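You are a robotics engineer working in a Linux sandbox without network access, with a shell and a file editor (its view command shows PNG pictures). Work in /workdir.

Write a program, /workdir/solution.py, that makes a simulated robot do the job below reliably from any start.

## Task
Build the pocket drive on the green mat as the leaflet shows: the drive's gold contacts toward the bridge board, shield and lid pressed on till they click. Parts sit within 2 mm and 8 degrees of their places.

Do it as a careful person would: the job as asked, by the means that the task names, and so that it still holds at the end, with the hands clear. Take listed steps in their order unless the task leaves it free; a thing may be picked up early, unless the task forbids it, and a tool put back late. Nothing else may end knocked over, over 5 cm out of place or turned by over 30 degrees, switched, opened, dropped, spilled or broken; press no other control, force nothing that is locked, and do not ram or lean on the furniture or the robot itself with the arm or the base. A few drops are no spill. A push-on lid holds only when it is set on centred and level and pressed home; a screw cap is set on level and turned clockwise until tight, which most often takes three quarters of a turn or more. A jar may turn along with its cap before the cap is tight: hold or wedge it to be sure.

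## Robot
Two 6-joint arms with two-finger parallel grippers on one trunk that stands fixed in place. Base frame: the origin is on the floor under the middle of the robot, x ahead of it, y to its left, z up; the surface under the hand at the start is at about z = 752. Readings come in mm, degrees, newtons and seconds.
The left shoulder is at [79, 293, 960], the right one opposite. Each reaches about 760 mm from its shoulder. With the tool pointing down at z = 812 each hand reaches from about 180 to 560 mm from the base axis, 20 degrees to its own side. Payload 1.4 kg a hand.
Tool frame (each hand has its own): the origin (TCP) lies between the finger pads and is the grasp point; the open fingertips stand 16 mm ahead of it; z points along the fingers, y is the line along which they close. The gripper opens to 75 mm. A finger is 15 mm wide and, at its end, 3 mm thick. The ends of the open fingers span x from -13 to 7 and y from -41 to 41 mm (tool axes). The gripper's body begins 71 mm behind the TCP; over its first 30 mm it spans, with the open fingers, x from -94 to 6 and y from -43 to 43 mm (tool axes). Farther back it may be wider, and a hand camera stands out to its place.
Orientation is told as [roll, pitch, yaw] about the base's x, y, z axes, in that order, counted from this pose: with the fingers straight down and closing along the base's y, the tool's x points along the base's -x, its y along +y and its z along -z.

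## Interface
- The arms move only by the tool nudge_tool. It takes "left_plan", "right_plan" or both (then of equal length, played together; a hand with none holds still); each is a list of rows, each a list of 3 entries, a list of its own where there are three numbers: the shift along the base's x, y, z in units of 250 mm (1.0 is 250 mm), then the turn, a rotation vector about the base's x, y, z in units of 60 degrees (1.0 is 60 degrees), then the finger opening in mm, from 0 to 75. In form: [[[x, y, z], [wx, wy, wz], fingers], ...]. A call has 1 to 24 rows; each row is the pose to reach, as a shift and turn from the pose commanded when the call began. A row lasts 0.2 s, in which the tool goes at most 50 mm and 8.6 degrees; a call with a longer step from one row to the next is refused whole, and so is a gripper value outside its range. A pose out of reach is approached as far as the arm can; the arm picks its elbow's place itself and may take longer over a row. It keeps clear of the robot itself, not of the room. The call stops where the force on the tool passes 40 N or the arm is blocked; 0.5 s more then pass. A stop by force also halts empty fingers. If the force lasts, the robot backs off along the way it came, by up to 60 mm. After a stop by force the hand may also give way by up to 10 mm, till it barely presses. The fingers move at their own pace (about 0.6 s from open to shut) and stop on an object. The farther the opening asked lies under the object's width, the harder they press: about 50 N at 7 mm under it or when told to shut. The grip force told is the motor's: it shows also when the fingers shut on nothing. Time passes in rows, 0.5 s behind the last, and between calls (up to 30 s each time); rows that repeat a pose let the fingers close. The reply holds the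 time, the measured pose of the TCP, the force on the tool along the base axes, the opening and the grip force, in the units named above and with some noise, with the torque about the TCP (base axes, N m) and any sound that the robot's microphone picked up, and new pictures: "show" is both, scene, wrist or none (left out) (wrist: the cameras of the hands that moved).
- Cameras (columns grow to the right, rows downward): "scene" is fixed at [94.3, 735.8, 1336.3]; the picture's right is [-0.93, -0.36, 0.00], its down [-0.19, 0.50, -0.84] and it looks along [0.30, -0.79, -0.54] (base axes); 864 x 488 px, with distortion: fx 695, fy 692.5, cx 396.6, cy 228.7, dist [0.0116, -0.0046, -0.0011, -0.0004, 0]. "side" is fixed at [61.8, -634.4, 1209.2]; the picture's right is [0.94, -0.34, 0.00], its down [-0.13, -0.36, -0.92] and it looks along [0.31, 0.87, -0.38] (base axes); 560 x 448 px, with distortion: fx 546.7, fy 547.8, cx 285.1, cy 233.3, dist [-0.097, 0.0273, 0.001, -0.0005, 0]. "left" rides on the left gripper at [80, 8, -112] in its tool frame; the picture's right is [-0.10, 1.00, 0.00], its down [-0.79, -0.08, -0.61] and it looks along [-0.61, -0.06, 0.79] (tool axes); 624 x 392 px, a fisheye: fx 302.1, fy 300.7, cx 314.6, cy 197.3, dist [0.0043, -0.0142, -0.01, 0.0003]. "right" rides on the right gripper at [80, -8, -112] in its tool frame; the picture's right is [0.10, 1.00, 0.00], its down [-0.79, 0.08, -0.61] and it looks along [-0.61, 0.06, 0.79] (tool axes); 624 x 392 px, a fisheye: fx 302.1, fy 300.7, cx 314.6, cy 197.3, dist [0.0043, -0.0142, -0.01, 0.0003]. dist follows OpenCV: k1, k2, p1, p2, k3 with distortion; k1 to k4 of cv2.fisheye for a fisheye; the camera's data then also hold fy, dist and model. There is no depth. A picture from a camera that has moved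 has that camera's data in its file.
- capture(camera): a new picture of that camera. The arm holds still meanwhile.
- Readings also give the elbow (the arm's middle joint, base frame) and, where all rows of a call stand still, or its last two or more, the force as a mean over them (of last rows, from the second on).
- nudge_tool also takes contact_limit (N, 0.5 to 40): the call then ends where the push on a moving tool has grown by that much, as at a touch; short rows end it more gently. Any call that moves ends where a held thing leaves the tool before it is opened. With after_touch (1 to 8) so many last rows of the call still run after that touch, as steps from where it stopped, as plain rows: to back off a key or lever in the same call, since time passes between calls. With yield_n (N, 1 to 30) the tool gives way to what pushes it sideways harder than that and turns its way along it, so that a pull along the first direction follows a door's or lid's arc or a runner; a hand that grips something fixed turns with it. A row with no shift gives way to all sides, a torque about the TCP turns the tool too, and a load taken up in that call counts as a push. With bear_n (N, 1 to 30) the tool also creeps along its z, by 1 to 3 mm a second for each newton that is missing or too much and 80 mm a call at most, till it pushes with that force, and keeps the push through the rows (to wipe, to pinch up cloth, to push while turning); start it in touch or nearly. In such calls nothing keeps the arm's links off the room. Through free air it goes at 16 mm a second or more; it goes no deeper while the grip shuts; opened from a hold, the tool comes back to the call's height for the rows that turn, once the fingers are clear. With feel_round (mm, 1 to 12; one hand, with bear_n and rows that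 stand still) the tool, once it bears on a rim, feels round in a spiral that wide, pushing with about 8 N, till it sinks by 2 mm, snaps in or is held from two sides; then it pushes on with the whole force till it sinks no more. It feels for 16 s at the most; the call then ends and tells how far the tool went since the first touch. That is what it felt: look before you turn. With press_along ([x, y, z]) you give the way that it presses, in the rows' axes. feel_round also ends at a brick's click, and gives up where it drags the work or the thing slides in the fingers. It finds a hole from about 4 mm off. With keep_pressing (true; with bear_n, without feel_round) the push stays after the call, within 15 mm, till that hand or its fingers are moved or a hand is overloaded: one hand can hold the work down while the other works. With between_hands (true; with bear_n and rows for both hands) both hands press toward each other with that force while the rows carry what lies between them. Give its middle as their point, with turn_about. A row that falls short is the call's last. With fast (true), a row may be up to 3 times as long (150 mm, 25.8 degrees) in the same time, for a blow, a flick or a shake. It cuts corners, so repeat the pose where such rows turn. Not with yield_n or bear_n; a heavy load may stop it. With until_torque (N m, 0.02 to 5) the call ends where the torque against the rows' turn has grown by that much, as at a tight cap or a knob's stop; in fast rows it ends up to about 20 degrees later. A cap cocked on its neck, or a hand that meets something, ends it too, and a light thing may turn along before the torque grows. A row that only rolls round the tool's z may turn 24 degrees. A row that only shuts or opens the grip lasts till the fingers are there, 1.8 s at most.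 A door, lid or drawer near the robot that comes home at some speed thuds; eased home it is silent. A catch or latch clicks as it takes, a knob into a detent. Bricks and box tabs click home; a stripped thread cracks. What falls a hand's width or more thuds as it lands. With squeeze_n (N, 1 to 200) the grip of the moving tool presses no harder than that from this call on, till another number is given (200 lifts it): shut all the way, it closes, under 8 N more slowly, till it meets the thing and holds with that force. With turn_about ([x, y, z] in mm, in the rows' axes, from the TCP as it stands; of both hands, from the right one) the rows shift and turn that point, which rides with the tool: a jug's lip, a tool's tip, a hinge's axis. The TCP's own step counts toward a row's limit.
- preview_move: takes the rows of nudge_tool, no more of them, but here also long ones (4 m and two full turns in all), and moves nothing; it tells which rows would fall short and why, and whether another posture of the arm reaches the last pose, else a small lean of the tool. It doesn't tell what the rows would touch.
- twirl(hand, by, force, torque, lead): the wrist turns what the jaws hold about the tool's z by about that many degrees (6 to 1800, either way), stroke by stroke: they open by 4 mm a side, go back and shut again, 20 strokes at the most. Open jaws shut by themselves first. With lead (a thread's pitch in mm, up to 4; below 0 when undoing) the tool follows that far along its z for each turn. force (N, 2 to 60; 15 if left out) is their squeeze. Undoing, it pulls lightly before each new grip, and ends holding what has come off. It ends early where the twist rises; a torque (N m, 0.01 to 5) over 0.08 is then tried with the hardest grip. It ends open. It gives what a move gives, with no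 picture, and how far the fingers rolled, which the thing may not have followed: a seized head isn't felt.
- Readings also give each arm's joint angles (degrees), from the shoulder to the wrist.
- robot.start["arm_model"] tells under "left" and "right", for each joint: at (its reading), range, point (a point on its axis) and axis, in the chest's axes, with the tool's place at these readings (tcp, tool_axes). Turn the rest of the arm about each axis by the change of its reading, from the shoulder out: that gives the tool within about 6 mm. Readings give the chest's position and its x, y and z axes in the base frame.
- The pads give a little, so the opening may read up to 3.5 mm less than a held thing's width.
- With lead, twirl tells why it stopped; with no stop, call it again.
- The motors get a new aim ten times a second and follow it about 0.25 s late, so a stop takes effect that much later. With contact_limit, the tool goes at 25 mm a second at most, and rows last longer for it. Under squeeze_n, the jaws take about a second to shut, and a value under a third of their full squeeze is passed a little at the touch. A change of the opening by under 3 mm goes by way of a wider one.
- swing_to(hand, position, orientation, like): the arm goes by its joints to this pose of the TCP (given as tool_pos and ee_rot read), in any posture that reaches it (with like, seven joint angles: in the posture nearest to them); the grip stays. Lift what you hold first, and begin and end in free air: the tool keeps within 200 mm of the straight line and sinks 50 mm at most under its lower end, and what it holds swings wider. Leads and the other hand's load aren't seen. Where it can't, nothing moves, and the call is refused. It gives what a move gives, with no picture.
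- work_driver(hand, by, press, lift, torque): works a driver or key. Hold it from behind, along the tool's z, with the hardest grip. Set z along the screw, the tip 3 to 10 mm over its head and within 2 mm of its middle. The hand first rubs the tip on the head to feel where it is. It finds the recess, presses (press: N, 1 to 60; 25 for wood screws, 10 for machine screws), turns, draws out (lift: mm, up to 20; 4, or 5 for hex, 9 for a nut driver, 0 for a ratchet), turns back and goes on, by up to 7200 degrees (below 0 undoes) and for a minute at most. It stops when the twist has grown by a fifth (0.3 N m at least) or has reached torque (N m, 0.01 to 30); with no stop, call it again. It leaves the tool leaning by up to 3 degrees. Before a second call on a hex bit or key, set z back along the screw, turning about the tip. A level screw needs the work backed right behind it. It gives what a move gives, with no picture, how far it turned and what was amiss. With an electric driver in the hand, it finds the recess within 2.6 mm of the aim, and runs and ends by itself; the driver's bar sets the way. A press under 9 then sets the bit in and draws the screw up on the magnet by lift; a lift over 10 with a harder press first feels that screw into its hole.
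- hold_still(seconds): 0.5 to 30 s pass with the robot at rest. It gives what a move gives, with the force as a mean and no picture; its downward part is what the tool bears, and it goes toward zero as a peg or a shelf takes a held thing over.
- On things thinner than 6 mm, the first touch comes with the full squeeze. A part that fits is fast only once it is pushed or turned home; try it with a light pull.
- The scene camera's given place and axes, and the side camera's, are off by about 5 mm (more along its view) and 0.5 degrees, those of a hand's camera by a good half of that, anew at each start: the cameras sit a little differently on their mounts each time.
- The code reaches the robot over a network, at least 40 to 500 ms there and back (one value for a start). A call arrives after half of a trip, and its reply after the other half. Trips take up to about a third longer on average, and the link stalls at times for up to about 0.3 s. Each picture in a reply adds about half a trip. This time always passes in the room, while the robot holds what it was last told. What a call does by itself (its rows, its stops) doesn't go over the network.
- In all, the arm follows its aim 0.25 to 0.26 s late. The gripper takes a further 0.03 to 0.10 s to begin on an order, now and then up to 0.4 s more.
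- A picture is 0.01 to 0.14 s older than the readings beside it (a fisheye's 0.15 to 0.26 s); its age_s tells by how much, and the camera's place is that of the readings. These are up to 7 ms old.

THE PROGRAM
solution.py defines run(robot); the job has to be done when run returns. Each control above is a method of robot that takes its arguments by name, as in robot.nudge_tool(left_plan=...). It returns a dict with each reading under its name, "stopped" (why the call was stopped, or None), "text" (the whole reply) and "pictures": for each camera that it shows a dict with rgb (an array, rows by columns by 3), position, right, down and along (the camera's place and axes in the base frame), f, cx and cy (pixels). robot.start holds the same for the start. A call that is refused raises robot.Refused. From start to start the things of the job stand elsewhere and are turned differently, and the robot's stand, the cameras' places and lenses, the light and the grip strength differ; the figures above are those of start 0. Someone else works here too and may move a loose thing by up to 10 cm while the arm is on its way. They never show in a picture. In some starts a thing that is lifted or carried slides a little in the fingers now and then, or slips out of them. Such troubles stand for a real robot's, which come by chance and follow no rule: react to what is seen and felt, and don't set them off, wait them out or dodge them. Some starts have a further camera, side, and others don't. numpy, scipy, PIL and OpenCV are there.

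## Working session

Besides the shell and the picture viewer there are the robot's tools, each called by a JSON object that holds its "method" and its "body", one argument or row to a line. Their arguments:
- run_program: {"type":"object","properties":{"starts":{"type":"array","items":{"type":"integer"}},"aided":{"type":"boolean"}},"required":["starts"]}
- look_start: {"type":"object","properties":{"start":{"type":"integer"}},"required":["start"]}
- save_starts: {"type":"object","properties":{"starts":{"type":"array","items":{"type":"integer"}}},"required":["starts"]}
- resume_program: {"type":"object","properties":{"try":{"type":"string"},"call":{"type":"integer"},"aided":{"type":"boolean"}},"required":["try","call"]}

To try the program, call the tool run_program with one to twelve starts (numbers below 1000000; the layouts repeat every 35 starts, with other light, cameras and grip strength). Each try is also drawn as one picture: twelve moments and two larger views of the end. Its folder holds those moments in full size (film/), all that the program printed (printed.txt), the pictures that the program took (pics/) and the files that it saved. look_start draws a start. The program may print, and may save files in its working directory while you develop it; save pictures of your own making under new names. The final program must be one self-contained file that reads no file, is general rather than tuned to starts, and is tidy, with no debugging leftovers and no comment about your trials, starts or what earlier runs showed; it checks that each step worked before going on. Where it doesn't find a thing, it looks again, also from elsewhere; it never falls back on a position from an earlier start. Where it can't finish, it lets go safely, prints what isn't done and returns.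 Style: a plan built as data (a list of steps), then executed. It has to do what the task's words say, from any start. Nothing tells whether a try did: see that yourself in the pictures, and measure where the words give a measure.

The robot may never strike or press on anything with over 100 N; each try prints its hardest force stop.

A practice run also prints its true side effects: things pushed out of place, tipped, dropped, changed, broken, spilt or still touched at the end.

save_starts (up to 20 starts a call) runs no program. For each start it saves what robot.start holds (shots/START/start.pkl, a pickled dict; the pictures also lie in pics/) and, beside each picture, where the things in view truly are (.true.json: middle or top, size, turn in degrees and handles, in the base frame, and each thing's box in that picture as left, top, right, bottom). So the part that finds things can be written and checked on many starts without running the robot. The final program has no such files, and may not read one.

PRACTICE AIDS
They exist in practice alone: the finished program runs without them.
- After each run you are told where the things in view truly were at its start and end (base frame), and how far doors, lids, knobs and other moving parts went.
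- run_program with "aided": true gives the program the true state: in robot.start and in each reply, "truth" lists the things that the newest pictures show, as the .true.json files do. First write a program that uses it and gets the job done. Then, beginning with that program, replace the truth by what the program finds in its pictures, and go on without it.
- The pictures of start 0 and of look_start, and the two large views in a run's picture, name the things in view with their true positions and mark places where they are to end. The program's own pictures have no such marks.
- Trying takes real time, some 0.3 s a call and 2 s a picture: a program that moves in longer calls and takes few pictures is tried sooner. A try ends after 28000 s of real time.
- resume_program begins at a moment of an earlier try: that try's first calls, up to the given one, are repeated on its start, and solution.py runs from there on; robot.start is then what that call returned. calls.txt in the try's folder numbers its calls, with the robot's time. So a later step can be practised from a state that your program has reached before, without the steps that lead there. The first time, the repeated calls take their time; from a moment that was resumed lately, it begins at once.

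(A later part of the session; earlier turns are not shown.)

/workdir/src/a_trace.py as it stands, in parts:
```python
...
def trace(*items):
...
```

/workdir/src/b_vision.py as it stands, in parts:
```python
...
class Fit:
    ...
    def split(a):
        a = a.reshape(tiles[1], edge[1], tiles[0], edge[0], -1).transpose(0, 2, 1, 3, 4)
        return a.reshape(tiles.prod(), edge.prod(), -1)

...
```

```bash
cd /workdir && cat > dev/t30.py <<'EOF'
import re, numpy as np, sys
for s in (0,2,31):
    L=[l for l in open(f'/workdir/runs/013_start{s}/trace.txt') if 'LAND' in l]
    d={}
    for l in L:
        m=l.split()[2]
        v=[np.array([float(x) for x in g.split()]) for g in re.findall(r'\[([^\]]*)\]',l)]
        d.setdefault(m,[]).append(np.r_[v[1],v[2]])
    for m,v in d.items():
        v=np.array(v); print(s,m.ljust(9),'true mean',v[:,3:].mean(0).round(2),'sd',v[:,3:].std(0,ddof=1).round(2),'read sd',v[:,:3].std(0,ddof=1).round(2),'true-read sd',(v[:,3:]-v[:,:3]).std(0,ddof=1).round(2))
EOF
python dev/t30.py; for s in 0 2; do echo == $s; sed -n '/STRETCH 60/,$p' runs/013_start$s/trace.txt | cut -c1-120 | awk '/STRETCH/{printf "%s\n",$0; n=0; next} {n++; if(n==3||n==5||n==1) print}' ; done
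```

```text
0 plain     true mean [ 0.01 -1.6   0.73] sd [0.63 0.38 0.06] read sd [0.62 0.32 0.16] true-read sd [0.13 0.37 0.16]
0 wind      true mean [ 0.27 -0.62  0.67] sd [0.4  0.33 0.09] read sd [0.44 0.28 0.16] true-read sd [0.12 0.21 0.15]
0 high      true mean [ 1.05 -1.92  0.67] sd [0.49 0.66 0.07] read sd [0.42 0.38 0.19] true-read sd [0.15 0.73 0.18]
0 windhigh  true mean [ 0.16 -0.78  0.6 ] sd [0.42 0.41 0.11] read sd [0.43 0.44 0.19] true-read sd [0.17 0.23 0.19]
2 plain     true mean [ 0.95 -0.1   1.71] sd [0.46 1.07 0.06] read sd [0.48 0.47 0.17] true-read sd [0.12 0.8  0.21]
2 wind      true mean [0.5  2.17 1.68] sd [0.54 0.4  0.08] read sd [0.5  0.47 0.2 ] true-read sd [0.09 0.18 0.22]
2 high      true mean [0.81 0.63 1.66] sd [0.64 0.96 0.05] read sd [0.67 0.55 0.25] true-read sd [0.11 0.53 0.26]
2 windhigh  true mean [0.84 2.33 1.64] sd [0.55 0.31 0.04] read sd [0.59 0.25 0.13] true-read sd [0.16 0.22 0.16]
31 plain     true mean [0.87 0.11 1.89] sd [0.36 0.88 0.07] read sd [0.35 0.37 0.18] true-read sd [0.11 0.75 0.19]
31 wind      true mean [0.78 2.31 1.89] sd [0.39 0.25 0.06] read sd [0.4  0.31 0.17] true-read sd [0.09 0.19 0.18]
31 high      true mean [0.96 1.27 1.91] sd [0.51 0.84 0.05] read sd [0.51 0.38 0.13] true-read sd [0.1  0.65 0.16]
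31 windhigh  true mean [0.51 2.27 1.92] sd [0.58 0.37 0.05] read sd [0.57 0.43 0.13] true-read sd [0.16 0.36 0.13]
== 0
56 STRETCH 60
57   . r 168.20 [437.2 -30.1 811.   35.9] miss [-1.1 -0.7  0.4] F [ 1.3 -0.3  1.2] w 12.00 0.10 q [35 54 60 62 90  0]  
59   . r 170.00 [437.9 -29.7 798.3  35.9] miss [-0.4 -0.4  2.7] F [-0.3  0.5  1. ] w 12.00 0.10 q [35 54 62 59 90  0]  
61   . r 171.90 [437.4 -29.6 808.5  35.9] miss [-0.9 -0.2 -2.1] F [ 0.1  0.9 -1. ] w 12.00 0.10 q [35 54 60 62 90  0]  
61 STRETCH 48
62   . r 172.90 [455.  -17.1 812.1  35.9] miss [0.8 0.9 1.4] F [-2.5 -2.1  0.7] w 12.00 0.00 q [35 60 48 68 90  0]  
64   . r 174.80 [454.  -17.5 798.2  35.9] miss [-0.2  0.5  2.6] F [-0.8 -0.1  1. ] w 12.00 0.00 q [35 61 50 65 90  0]  
66   . r 176.60 [453.9 -18.3 809.5  35.8] miss [-0.2 -0.2 -1.1] F [3.3 3.  0.8] w 12.00 0.10 q [35 60 48 67 90  0]  
66 STRETCH 42
67   . r 177.70 [460.8 -14.4 811.9  35.7] miss [ 0.4 -0.6  1. ] F [-2.2 -1.8  0. ] w 12.00 0.10 q [35 63 43 70 90  0]  
69   . r 179.50 [460.8 -13.6 797.6  35.8] miss [0.4 0.1 1.6] F [-0.8 -0.5  1.3] w 12.00 0.00 q [35 64 44 68 90  0]  
71   . r 181.30 [459.5 -14.1 807.7  35.8] miss [-0.9 -0.4 -3.2] F [ 1.2  0.2 -1.1] w 12.00 0.10 q [35 64 43 70 90  0]  
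71 STRETCH 38
72   . r 182.40 [464.1 -11.3 811.9  35.8] miss [0.4 0.  0.4] F [-3.4 -1.7 -0.2] w 12.00 0.10 q [35 65 39 72 90  0]  
74   . r 184.20 [464.  -11.2 798.2  35.8] miss [0.2 0.  1.7] F [-1.   0.4  0.6] w 12.00 0.10 q [35 66 41 69 90  0]  
76   . r 186.10 [463.  -11.5 808.2  35.8] miss [-0.8 -0.2 -3.2] F [ 1.2  0.7 -1. ] w 12.00 0.00 q [35 66 39 72 90  0]  
76 STRETCH 35
77   . r 187.20 [466.3  -9.4 811.8  35.8] miss [0.2 0.2 0.8] F [-2.5 -2.1  0.2] w 12.00 0.10 q [35 66 36 73 90  0]  
79   . r 189.00 [467.1  -9.6 797.7  35.7] miss [ 0.9 -0.   1.7] F [ 0.4 -0.3  0.9] w 12.00 0.10 q [35 67 38 71 90  0]  
81   . r 190.80 [465.6  -9.6 808.2  35.8] miss [-0.5 -0.1 -2.8] F [ 0.6  1.2 -0.2] w 12.00 0.10 q [35 67 36 73 90  0]  
81 STRETCH 32
82   . r 191.90 [468.   -8.2 812.8  35.8] miss [-0.1 -0.   1.6] F [-0.6 -1.3 -0.1] w 12.00 0.10 q [35 68 33 75 90  0]  
84   . r 193.70 [468.3  -8.6 797.3  35.7] miss [ 0.1 -0.5  1.1] F [-3.2 -2.1  0.6] w 12.00 0.10 q [35 68 36 72 90  0]  
86   . r 195.60 [468.5  -8.6 809.2  35.7] miss [ 0.4 -0.4 -2.1] F [ 1.1  1.  -1. ] w 12.00 0.00 q [35 69 32 75 90  0]  
86 STRETCH 29
87   . r 196.60 [470.3  -7.2 812.5  35.7] miss [ 0.5 -0.2  1. ] F [1.1 1.4 1.8] w 12.00 0.00 q [35 70 29 77 90  0]  
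89   . r 198.40 [469.5  -7.6 796.6  35.7] miss [-0.3 -0.6  0.2] F [-3.4 -3.7  0. ] w 12.00 0.10 q [35 69 34 73 90  0]  
91   . r 200.30 [469.2  -7.7 808.2  35.7] miss [-0.6 -0.7 -3.2] F [ 1.9  1.6 -1. ] w 12.00 0.10 q [35 70 30 76 90  0]  
91 STRETCH 26
92   . r 201.30 [470.3  -7.1 810.7  35.7] miss [-0.9 -1.1 -0.8] F [ 2.7  0.9 -0.6] w 12.00 0.00 q [35 72 26 78 90  0]  
94   . r 203.30 [471.3  -6.9 797.3  35.7] miss [ 0.1 -0.9  0.8] F [0.7 0.7 0.6] w 12.00 0.00 q [35 70 32 74 90  0]  
96   . r 205.20 [470.5  -7.3 809.2  35.7] miss [-0.8 -1.3 -2.3] F [ 4.2  3.3 -0.4] w 12.00 0.10 q [35 72 26 79 90  0]  
96 STRETCH 23
97   . r 206.20 [471.9  -6.3 810.7  35.7] miss [-0.5 -1.2 -0.9] F [2.7 2.6 0.4] w 12.00 0.10 q [35 73 23 80 90  0]  
99   . r 208.10 [473.5  -4.6 798.4  35.7] miss [1.3 0.7 1.7] F [-5.6 -4.3 -0.1] w 12.00 0.00 q [35 71 30 74 90  0]  
101   . r 209.90 [470.9  -6.5 808.4  35.7] miss [-1.4 -1.3 -3.1] F [ 4.5  2.2 -0.7] w 12.00 0.00 q [35 72 26 79 90  0]  
== 2
59 STRETCH 60
60   . r 203.90 [423.7 -39.1 813.8  39.4] miss [0.6 1.9 0.9] F [-2.2 -1.9  0. ] w 12.40 0.00 q [35 54 60 62 90  1]  
62   . r 206.10 [422.7 -40.5 799.5  39.6] miss [-0.4  0.5  1.4] F [0.3 0.7 0.9] w 12.40 0.10 q [35 55 62 59 90  0]  
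64   . r 208.30 [422.7 -40.5 809.7  39.6] miss [-0.4  0.4 -3.4] F [ 0.4  0.7 -1.1] w 12.40 0.20 q [35 54 61 61 90  0]  
64 STRETCH 48
65   . r 209.50 [439.3 -28.4 813.4  39.7] miss [0.2 1.1 0.8] F [-4.3 -2.7 -0.5] w 12.40 0.10 q [35 60 49 67 90  0]  
67   . r 211.70 [437.7 -28.8 799.   39.7] miss [-1.3  0.7  1.2] F [-3.  -1.9  0.7] w 12.40 0.10 q [35 60 51 64 90  0]  
69   . r 213.80 [438.6 -28.7 810.4  39.7] miss [-0.5  0.7 -2.3] F [ 0.2  0.5 -0.4] w 12.40 0.00 q [35 60 49 67 90  0]  
69 STRETCH 42
70   . r 215.00 [446.  -23.5 813.4  39.7] miss [0.6 1.4 0.7] F [-4.2 -2.4 -0.4] w 12.40 0.10 q [35 63 43 70 90  0]  
72   . r 217.20 [444.8 -24.9 799.2  39.7] miss [-0.5  0.2  1.3] F [-0.1 -0.6  0.8] w 12.40 0.10 q [35 63 45 67 90  0]  
74   . r 219.30 [445.5 -25.1 811.3  39.7] miss [ 0.1 -0.1 -1.5] F [-1.3 -1.1 -0.2] w 12.40 0.00 q [35 63 43 70 90  0]  
74 STRETCH 38
75   . r 220.50 [448.7 -22.4 814.3  39.7] miss [-0.1  0.1  1.1] F [-4.4 -2.   0.5] w 12.40 0.00 q [35 64 40 71 90  0]  
77   . r 222.70 [447.9 -23.  798.7  39.7] miss [-0.8 -0.4  0.3] F [-3.  -2.5 -0.4] w 12.40 0.10 q [35 65 42 69 90  0]  
79   . r 224.80 [448.9 -21.7 813.5  39.7] miss [0.  0.8 0.2] F [1.3 1.2 0.7] w 12.40 0.10 q [35 65 39 72 90  0]  
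79 STRETCH 35
80   . r 226.10 [451.4 -20.5 813.7  39.7] miss [0.1 0.2 1.1] F [-4.1 -2.9 -0.1] w 12.40 0.10 q [35 66 37 73 90  0]  
82   . r 228.20 [449.6 -22.2 796.7  39.7] miss [-1.7 -1.4 -1.2] F [3.3 1.5 0.5] w 12.40 0.00 q [35 66 40 70 90  0]  
84   . r 230.30 [450.4 -20.4 811.8  39.8] miss [-1.   0.3 -0.9] F [-1.1 -1.6 -1.2] w 12.40 0.10 q [35 66 37 73 90  0]  
84 STRETCH 32
85   . r 231.60 [452.7 -18.6 813.6  39.8] miss [-0.6  0.7  0.8] F [-4.4 -2.2  0.8] w 12.40 0.00 q [35 67 35 74 90  0]  
87   . r 233.80 [451.9 -19.7 796.9  39.7] miss [-1.4 -0.3 -1.2] F [2.9 1.4 0.2] w 12.40 0.00 q [35 68 37 71 90  0]  
89   . r 236.00 [454.4 -18.  813.5  39.8] miss [1.  1.2 0.6] F [-2.9 -3.3 -0.3] w 12.40 0.00 q [35 68 33 75 90  0]  
89 STRETCH 29
90   . r 237.20 [455.5 -17.1 813.6  39.8] miss [0.4 0.9 0.5] F [-4.5 -2.6  0.4] w 12.40 0.10 q [35 69 31 76 90  0]  
92   . r 239.30 [452.8 -19.6 796.3  39.7] miss [-2.1 -1.4 -1.9] F [ 4.6  3.2 -0.4] w 12.40 0.00 q [35 69 35 72 90  0]  
94   . r 241.60 [456.2 -16.9 814.   39.8] miss [1.1 1.1 0.9] F [-3.9 -2.3  0. ] w 12.40 0.10 q [35 70 30 76 90  0]  
94 STRETCH 26
95   . r 242.80 [457.3 -15.8 814.   39.8] miss [0.7 1.1 0.9] F [-2.9 -2.7 -0.6] w 12.40 0.00 q [35 71 28 77 90  0]  
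97   . r 245.10 [454.  -17.8 795.9  39.8] miss [-2.4 -0.7 -2.3] F [ 4.5  2.7 -0.5] w 12.40 0.00 q [35 70 32 74 90  0]  
99   . r 247.20 [457.7 -16.5 813.3  39.7] miss [1.1 0.4 0.2] F [-4.1 -3.  -0.8] w 12.40 0.10 q [35 71 28 77 90  0]  
99 STRETCH 23
100   . r 248.40 [458.7 -15.3 813.4  39.7] miss [1.  0.8 0.3] F [-3.9 -1.7  0.1] w 12.40 0.10 q [35 72 25 78 90  0]  
102   . r 250.70 [455.4 -16.6 795.5  39.8] miss [-2.1 -0.3 -2.7] F [ 3.   1.  -0.3] w 12.40 0.00 q [35 71 31 74 90  0]  
104   . r 252.90 [456.1 -16.7 810.5  39.8] miss [-1.6 -0.5 -2.6] F [3.1 1.9 0.4] w 12.40 0.10 q [35 71 28 77 90  0]  
```

```bash
cd /workdir && cat src/a_geom.py src/a_trace.py src/b_vision.py
```

```text
"""Builds the pocket drive: bridge board, shield, four bumpers, drive and lid go onto the lower case half."""
import copy
import functools
import itertools
import math
from dataclasses import dataclass

import cv2
import numpy as np
from scipy.spatial.transform import Rotation

cv2.setNumThreads(1)

# ---------------------------------------------------------------- poses (4 x 4, mm and degrees)

inv = np.linalg.inv
norm = np.linalg.norm


def rot(vector):
    return Rotation.from_rotvec(np.radians(vector)).as_matrix()


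def pose(shift=(0, 0, 0), turn=(0, 0, 0)):
    T = np.eye(4)
    T[:3, :3] = turn if np.ndim(turn) == 2 else rot(turn)
    T[:3, 3] = shift
    return T


def flat(x, y, z, yaw=0.0):
    return pose((x, y, z), (0, 0, yaw))


def from_six(six):
    return pose(six[:3], six[3:])


def to_six(T):
    return np.r_[T[:3, 3], Rotation.from_matrix(T[:3, :3]).as_rotvec(degrees=True)]


def carry(T, points):
    return np.asarray(points, float) @ T[:3, :3].T + T[:3, 3]


def moved(T, shift):
    return pose(T[:3, 3] + shift, T[:3, :3])


def yaw_of(T):
    return math.degrees(math.atan2(T[1, 0] - T[0, 1], T[0, 0] + T[1, 1]))


def tilt_of(T):
    return math.degrees(math.acos(min(1.0, max(-1.0, T[2, 2]))))


def wrap(angle, period=360.0):
    return (angle + period / 2) % period - period / 2


def spread(*sigmas):
    """Information matrix of independent errors with these standard deviations."""
    return np.diag(1.0 / np.square(np.array(sigmas, float)))




TRACE = {"clock": 0.0, "calls": 0, "fits": 0, "truth": []}


def trace(*items):
    def short(item):
        if isinstance(item, np.ndarray):
            return np.array2string(item, precision=2, suppress_small=True, max_line_width=200)
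        if isinstance(item, (list, tuple)):
            return "(" + " ".join(map(short, item)) + ")"
        return f"{item:.2f}" if isinstance(item, (float, np.floating)) else str(item)
    with open("trace.txt", "a") as f:
        f.write(f"{TRACE['calls']} " + " ".join(map(short, items)) + "\n")


def trace_call(arm, aim, reply):
    TRACE["calls"] += 1
    if reply.get("truth"):
        TRACE["truth"] = reply["truth"]
    odd = [line for line in reply["text"].split("\n") if not line.startswith(("left", "right", "clock", "chest")) or "reach" in line]
    trace("  .", arm.name[0], reply["clock"], np.r_[arm.hand[:3, 3], yaw_of(arm.hand)].round(1),
          "miss", (arm.read[:3, 3] - aim[:3, 3]).round(1), "F", arm.force, "w", arm.width, reply[arm.name + "_grip_force"],
          "q", np.delete(reply[arm.name + "_joint angles"], 2).round().astype(int), "PIC" * bool(reply["pictures"]), reply["stopped"] or "", *odd)
    import pickle
    with open("calls.pkl", "ab") as f:
        pickle.dump(dict(call=TRACE["calls"], arm=arm.name, aim=aim, read=arm.read, hand=arm.hand, errors=arm.errors,
                         reply={k: v for k, v in reply.items() if k not in ("pictures", "text")}), f)


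def trace_truth(*words):
    for t in TRACE["truth"]:
        if any(w in t["name"] for w in words) and abs(t["centre"][1]) < 330 and t["name"].split()[0] not in ("parts", "donor", "board", "burnt"):
            trace("    truth", t["name"], t["centre"], t["yaw"], t["tilt"], t["foot_top_z"])


def trace_fit(sight, shape, fit, guess, tag):
    import pickle
    TRACE["fits"] += 1
    if fit is not None and not tag.startswith(("measure", "hunt")):
        trace(tag, to_six(inv(guess) @ fit.T), fit.misfit, fit.seen)
    with open("fits.pkl", "ab") as f:
        pickle.dump(dict(call=TRACE["calls"], tag=tag, arm=sight.arm.name, blocks=[tuple(vars(b).values()) for b in shape.blocks], guess=guess,
                         T=None if fit is None else fit.T, misfit=fit and fit.misfit, tips=sight.arm.tips, width=sight.arm.width,
                         gain=sight.gain, camera=sight.camera, in_hand=sight.arm.held and sight.arm.held.in_hand,
                         held=sight.arm.held and sight.arm.held.kind.name), f)
# ---------------------------------------------------------------- pictures and model fitting

SIDE_SHADE = 0.42


class View:
    """One picture with its lens and the camera pose that came with it."""

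    def __init__(self, picture):
        self.rgb = np.ascontiguousarray(picture["rgb"][..., :3])
        self.height, self.width = self.rgb.shape[:2]
        self.focal = np.array([picture["f"], picture.get("fy", picture["f"])], float)
        self.centre = np.array([picture["cx"], picture["cy"]], float)
        self.dist = np.array(picture.get("dist", np.zeros(5)), float)
        self.fisheye = picture.get("model") == "fisheye"
        axes = np.column_stack([picture[k] for k in ("right", "down", "along")])
        self.hidden, self.smaller = None, {}
        self.told = pose(picture["position"], Rotation.from_matrix(axes).as_matrix())

    def shrunk(self, factor):
        if factor == 1:
            return self
        if factor not in self.smaller:
            small = self.smaller[factor] = copy.copy(self)
            small.width, small.height = self.width // factor, self.height // factor
            small.rgb = cv2.resize(self.rgb[:small.height * factor, :small.width * factor],
                                   (small.width, small.height), interpolation=cv2.INTER_AREA)
            small.focal, small.centre = self.focal / factor, (self.centre + 0.5) / factor - 0.5
            if self.hidden is not None:
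                small.hidden = cv2.resize(self.hidden.astype(np.float32), (small.width, small.height),
                                          interpolation=cv2.INTER_AREA) > 0.2
        return self.smaller[factor]

    def masked(self, hidden):
        """The same picture with these pixels left out of all fits."""
        other = copy.copy(self)
        other.hidden = hidden if self.hidden is None else hidden | self.hidden
        other.smaller = {}
        return other

    def _bend(self, angle):
        k, a2 = self.dist, angle * angle
        return 1 + a2 * (k[0] + a2 * (k[1] + a2 * (k[2] + a2 * k[3])))

    def _warp(self, xy):
        k1, k2, p1, p2, k3 = self.dist
        x, y = xy[..., 0], xy[..., 1]
        r2 = x * x + y * y
        gain = 1 + r2 * (k1 + r2 * (k2 + r2 * k3))
        return np.stack([x * gain + 2 * p1 * x * y + p2 * (r2 + 2 * x * x),
                         y * gain + 2 * p2 * x * y + p1 * (r2 + 2 * y * y)], -1)

    def project(self, points):
        """Pixels of points given in the camera's frame."""
        xy, z = points[..., :2], points[..., 2]
        if self.fisheye:
            r = np.hypot(xy[..., 0], xy[..., 1]) + 1e-6
            angle = np.minimum(np.arctan2(r, z), 1.4)
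            xy = xy * (angle * self._bend(angle) / r)[..., None]
        else:
            xy = self._warp(np.clip(xy / np.maximum(z, 1.0)[..., None], -1.2, 1.2))
        return xy * self.focal + self.centre

    def rays(self, pixels):
        bent = (np.asarray(pixels, float) - self.centre) / self.focal
        if self.fisheye:
            r = np.hypot(bent[..., 0], bent[..., 1]) + 1e-9
            angle = r
            for _ in range(4):
                angle = r / self._bend(angle)
            return np.concatenate([bent * (np.sin(angle) / r)[..., None], np.cos(angle)[..., None]], -1)
        xy = bent
        for _ in range(5):
            xy = xy + bent - self._warp(xy)
        return np.concatenate([xy, np.ones_like(xy[..., :1])], -1)

    def inside(self, pixels, border=2):
        u, v = pixels[..., 0], pixels[..., 1]
        ok = (u >= border) & (v >= border) & (u < self.width - border) & (v < self.height - border)
        if self.fisheye:
            ok &= np.hypot(u - self.centre[0], v - self.centre[1]) < 0.48 * self.width
        return ok

    def on_plane(self, camera, pixels, height):
        """Where the rays of these pixels meet a level plane."""
        rays = self.rays(pixels) @ camera[:3, :3].T
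        return camera[:3, 3] + rays * ((height - camera[2, 3]) / np.minimum(rays[..., 2:], -1e-3))


def rect(x0, x1, y0, y1, radius=0.0):
    x0, x1, y0, y1 = min(x0, x1), max(x0, x1), min(y0, y1), max(y0, y1)
    corners = [(x1 - radius, y1 - radius), (x0 + radius, y1 - radius),
               (x0 + radius, y0 + radius), (x1 - radius, y0 + radius)]
    steps = (0, 30, 60, 90) if radius else (0,)
    return np.array([(x + radius * math.cos(math.radians(90 * i + a)), y + radius * math.sin(math.radians(90 * i + a)))
                     for i, (x, y) in enumerate(corners) for a in steps])


def disc(x, y, radius):
    angles = np.radians(np.arange(15, 360, 30))
    return np.column_stack([x + radius * np.cos(angles), y + radius * np.sin(angles)])


@dataclass
class Block:
    """An upright prism; `top` tapers it, `hole` makes it a ring. The name's first word is its material."""
    name: str
    outline: np.ndarray
    z0: float
    z1: float
    top: np.ndarray = None
    hole: np.ndarray = None

    def at(self, T):
        """The same block after a level move."""
        outline, top, hole = (None if ring is None else ring @ T[:2, :2].T + T[:2, 3]
                              for ring in (self.outline, self.top, self.hole))
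        return Block(self.name, outline, self.z0 + T[2, 3], self.z1 + T[2, 3], top, hole)


class Shape:
    """Blocks cut into level slices, so that drawing from the bottom up hides what has to be hidden."""

    def __init__(self, blocks):
        self.blocks = blocks
        self.names = ["ground"]
        faces = []
        levels = sorted({round(z, 3) for b in blocks for z in (b.z0, b.z1)})
        for block in blocks:
            top = block.outline if block.top is None else block.top
            rings = [(block.outline, top)] + ([] if block.hole is None else [(block.hole[::-1],) * 2])
            cuts = [z for z in levels if block.z0 - 1e-3 <= z <= block.z1 + 1e-3]
            for low, high in zip(cuts, cuts[1:]):
                for foot, head in rings:
                    under, over = (self._ring(foot + (head - foot) * (z - block.z0) / (block.z1 - block.z0), z)
                                   for z in (low, high))
                    for i in range(len(foot)):
                        quad = np.array([under[i - 1], under[i], over[i], over[i - 1]])
                        normal = np.cross(quad[1] - quad[0], quad[3] - quad[0])
                        side = round(math.atan2(normal[1], normal[0]) / (math.pi / 2)) % 4
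                        faces.append(([quad], normal / norm(normal), high, f"{block.name.split()[0]} side {side}"))
            faces.append(([self._ring(head, block.z1) for _, head in rings], np.array([0, 0, 1.0]),
                          block.z1 + 0.002, f"{block.name} top"))
        self.names += sorted({f[3] for f in faces})
        self.label = np.array([self.names.index(f[3]) for f in faces] + [0])
        stuffs = sorted({name.split()[0] for name in self.names})
        self.shading = np.array([[(SIDE_SHADE if "side" in name else 1.0) * (name.split()[0] == stuff)
                                  for stuff in stuffs] for name in self.names], np.float32)
        self.normal = np.array([f[1] for f in faces])
        self.middle = np.array([f[0][0].mean(0) for f in faces])
        self.rank = np.array([f[2] for f in faces])
        self.span = np.array([(f[0][0][:, 2].min(), f[0][0][:, 2].max()) for f in faces])
        points, self.loops, count = [], [], 0
        for face in faces:
            self.loops.append([])
            for loop in face[0]:
                points.append(self._dense(loop))
                self.loops[-1].append(slice(count, count + len(points[-1])))
                count += len(points[-1])
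        self.points = np.vstack(points)

    @staticmethod
    def _ring(outline, z):
        return np.column_stack([outline, np.full(len(outline), z)])

    @staticmethod
    def _dense(loop):
        return np.vstack([np.linspace(a, b, int(norm(b - a) / 9) + 1, endpoint=False)
                          for a, b in zip(loop, np.roll(loop, -1, 0))])

    def draw(self, view, T, box, zoom):
        """Numbers of the faces in drawing order for each sample of the box, and that order."""
        eye = inv(T)[:3, 3] - self.middle
        front = np.flatnonzero((eye * self.normal).sum(1) > 0)
        order = front[np.lexsort((-norm(eye[front], axis=1), self.rank[front]))]
        pixels = (view.project(carry(T, self.points)) - box[:2] + 0.5) * zoom - 0.5
        fixed = np.round(pixels * 16).astype(np.int32)
        canvas = np.zeros((box[3] * zoom, box[2] * zoom), np.uint16)
        for number, face in enumerate(order, 1):
            cv2.fillPoly(canvas, [fixed[s] for s in self.loops[face]], number, cv2.LINE_8, 4)
        return canvas, np.r_[-1, order]

    def cover(self, view, T, grow=0):
        canvas, _ = self.draw(view, T, np.array([0, 0, view.width, view.height]), 1)
        return cv2.dilate((canvas > 0).astype(np.uint8), np.ones((2 * grow + 1,) * 2, np.uint8)) > 0


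@dataclass
class Fit:
    T: np.ndarray
    info: np.ndarray
    misfit: float = 1.0
    seen: float = 0.0
    colours: dict = None
    explained: float = 0.0


def compare(view, shape, T, blur, merge, tile, sharp):
    """Draws the shape with the face colours that suit the picture best, and gives the misfit and its slope."""
    pixels = view.project(carry(T, shape.points))
    share = view.inside(pixels).mean()
    pad = 3 + 2 * blur
    low = np.maximum(pixels.min(0) - pad, 0).astype(int)
    size = (np.minimum(pixels.max(0) + pad, (view.width, view.height)) - low).astype(int) + 1
    if share < 0.15 or size.min() < 6:
        return None
    tiles = np.maximum(np.round(size / tile), 1).astype(int)
    edge = -(-size // tiles)
    w, h = edge * tiles
    box = np.r_[low, w, h]
    zoom = 4 if w * h > 6000 or merge else 6
    canvas, order = shape.draw(view, T, box, zoom)
    used, compact = np.unique(shape.label[order], return_inverse=True)
    cells = (np.arange(h * zoom)[:, None] // zoom * w + np.arange(w * zoom) // zoom) * len(used)
    cover = np.bincount((cells + compact[canvas]).ravel(), minlength=w * h * len(used))
    cover = cover.reshape(h, w, -1).astype(np.float32) / zoom ** 2
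    if len(used) < 2:
        return None
    shading = shape.shading[used]
    shading = shading[:, shading.any(0)]
    if merge:
        cover, shading = cover @ shading, np.eye(shading.shape[1], dtype=np.float32)
    cover = cv2.GaussianBlur(cover, (0, 0), math.hypot(blur, sharp))

    u, v = np.meshgrid(np.arange(w) + low[0], np.arange(h) + low[1])
    valid = view.inside(np.dstack([u, v]))
    u, v = np.minimum(u, view.width - 1), np.minimum(v, view.height - 1)
    if view.hidden is not None:
        valid &= ~view.hidden[v, u]
    mass = cv2.GaussianBlur(valid.astype(np.float32), (0, 0), blur)
    image = cv2.GaussianBlur(view.rgb[v, u] * valid[..., None].astype(np.float32), (0, 0), blur)
    image /= np.maximum(mass, 1e-3)[..., None]
    du, dv = (cv2.Sobel(cover, -1, i, 1 - i, ksize=1, scale=0.5) for i in (1, 0))
    near = np.einsum("ijk,ijk->ij", du, du) + np.einsum("ijk,ijk->ij", dv, dv) > (0.012 / (blur + 1)) ** 2
    weight = near * valid * np.clip(2 * mass - 1, 0, 1)
    if weight.sum() < 40:
        return None

    # Each pixel moves with the point of the uppermost face around it.
    uppermost = cv2.dilate(canvas[zoom // 2::zoom, zoom // 2::zoom], np.ones((5, 5), np.uint8))
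    face = order[uppermost][near]
    eye = inv(T)
    rays = view.rays(np.column_stack([u[near], v[near]])) @ eye[:3, :3].T
    slant = np.minimum((rays * shape.normal[face]).sum(1), -1e-4)
    z = eye[2, 3] + rays[:, 2] * ((shape.middle[face] - eye[:3, 3]) * shape.normal[face]).sum(1) / slant
    z = np.where(face < 0, shape.span.mean(), np.clip(z, *shape.span[face].T))
    points = eye[:3, 3] + rays * ((z - eye[2, 3]) / np.minimum(rays[:, 2], -1e-3))[:, None]
    seen_at = carry(T, points)
    origin = view.project(seen_at)
    shifts = np.stack([view.project(seen_at + 0.01 * T[:3, k]) - origin for k in range(3)], 1) * 100
    flow = np.zeros((h, w, 2, 6), np.float32)
    flow[near] = np.concatenate([shifts.transpose(0, 2, 1),
                                 np.radians(np.cross(points[:, None], shifts.transpose(0, 2, 1)))], -1)

    def split(a):
        a = a.reshape(tiles[1], edge[1], tiles[0], edge[0], -1).transpose(0, 2, 1, 3, 4)
        return a.reshape(tiles.prod(), edge.prod(), -1)

    busy = split(weight).sum((1, 2)) > 3
    A, du, dv, image, flow, base = (split(a)[busy].astype(np.float32) for a in (cover, du, dv, image, flow, weight))
    weight = base
    ridge, slack = (np.eye(n, dtype=np.float32) for n in shading.shape)
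    for _ in range(2):
        Aw = (A * weight).transpose(0, 2, 1)
        gram, pull = Aw @ A, Aw @ image
        mean = (image * weight).sum((0, 1)) / weight.sum()
        shaded = shading @ np.linalg.solve(shading.T @ gram.sum(0) @ shading + 0.1 * slack,
                                           shading.T @ pull.sum(0) + 0.1 * mean)
        overall = np.linalg.solve(gram.sum(0) + ridge, pull.sum(0) + shaded)
        colours = np.linalg.solve(gram + 3 * ridge, pull + 3 * overall)
        rest = image - A @ colours
        scatter = (rest * weight).reshape(-1, 3).T @ rest.reshape(-1, 3) / weight.sum()
        white = np.linalg.cholesky(inv(scatter + np.eye(3) * (1 + 0.03 * np.trace(scatter)))).astype(np.float32)
        weight = base / (1 + np.square(rest @ white).sum(-1, keepdims=True) / 8)
    colours, odd = colours @ white, rest @ white
    slope = -((du @ colours)[..., None] * flow[:, :, None, :6] + (dv @ colours)[..., None] * flow[:, :, None, 6:])
    slope = slope.reshape(len(A), -1, 18)
    slope -= A @ np.linalg.solve(gram + 3 * ridge, Aw @ slope)
    slope = slope.reshape(-1, 6)
    scaled = slope * np.repeat(weight.ravel(), 3)[:, None] / (12 * (blur ** 2 + sharp ** 2))
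    plain = image - (image * base).sum(1, keepdims=True) / base.sum(1, keepdims=True)
    fit = Fit(T, (scaled.T @ slope).astype(float),
              misfit=float(np.sqrt((rest ** 2 * base).sum() / (plain ** 2 * base).sum())),
              seen=float(share * base.sum() / near.sum()),
              colours={} if merge else {shape.names[k]: (c, float(n)) for k, c, n in zip(used, overall, (A * base).sum((0, 1)))},
              explained=float(((plain ** 2 - rest ** 2) * base).sum()))
    return fit, (scaled.T @ odd.ravel()).astype(float)


def refine(view, shape, guess, prior, reach=2, tile=24, start=None, fine=True, steps=8):
    """Pose of the shape in the camera's frame.

    `prior` tells how firmly the guess holds, in the shape's axes; `reach` is how many pixels it may be off.
    """
    T, fit = guess if start is None else start, None
    stages = [(k, 1.0, True) for k in (8, 4, 2, 1) if 2 * k <= reach] + [(1, 0.6, False)] * fine
    for factor, blur, merge in stages:
        small = view.shrunk(factor)
        for _ in range(steps):
            result = compare(small, shape, T, blur, merge, 2 * tile if merge else tile, 0.4 + 0.5 / factor)
            if result is None:
                if factor == 1:
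                    return None
                break
            fit, pull = result
            step = np.linalg.solve(fit.info + prior, pull - prior @ to_six(inv(guess) @ T))
            change = np.abs(small.project(carry(T @ from_six(step), shape.points[::7]))
                            - small.project(carry(T, shape.points[::7]))).max()
            T = T @ from_six(step * min(1.0, 2.5 / max(change, 1e-6)))
            if change < (0.3 if merge else 0.1):
                break
    fit.T = T
    return fit
```

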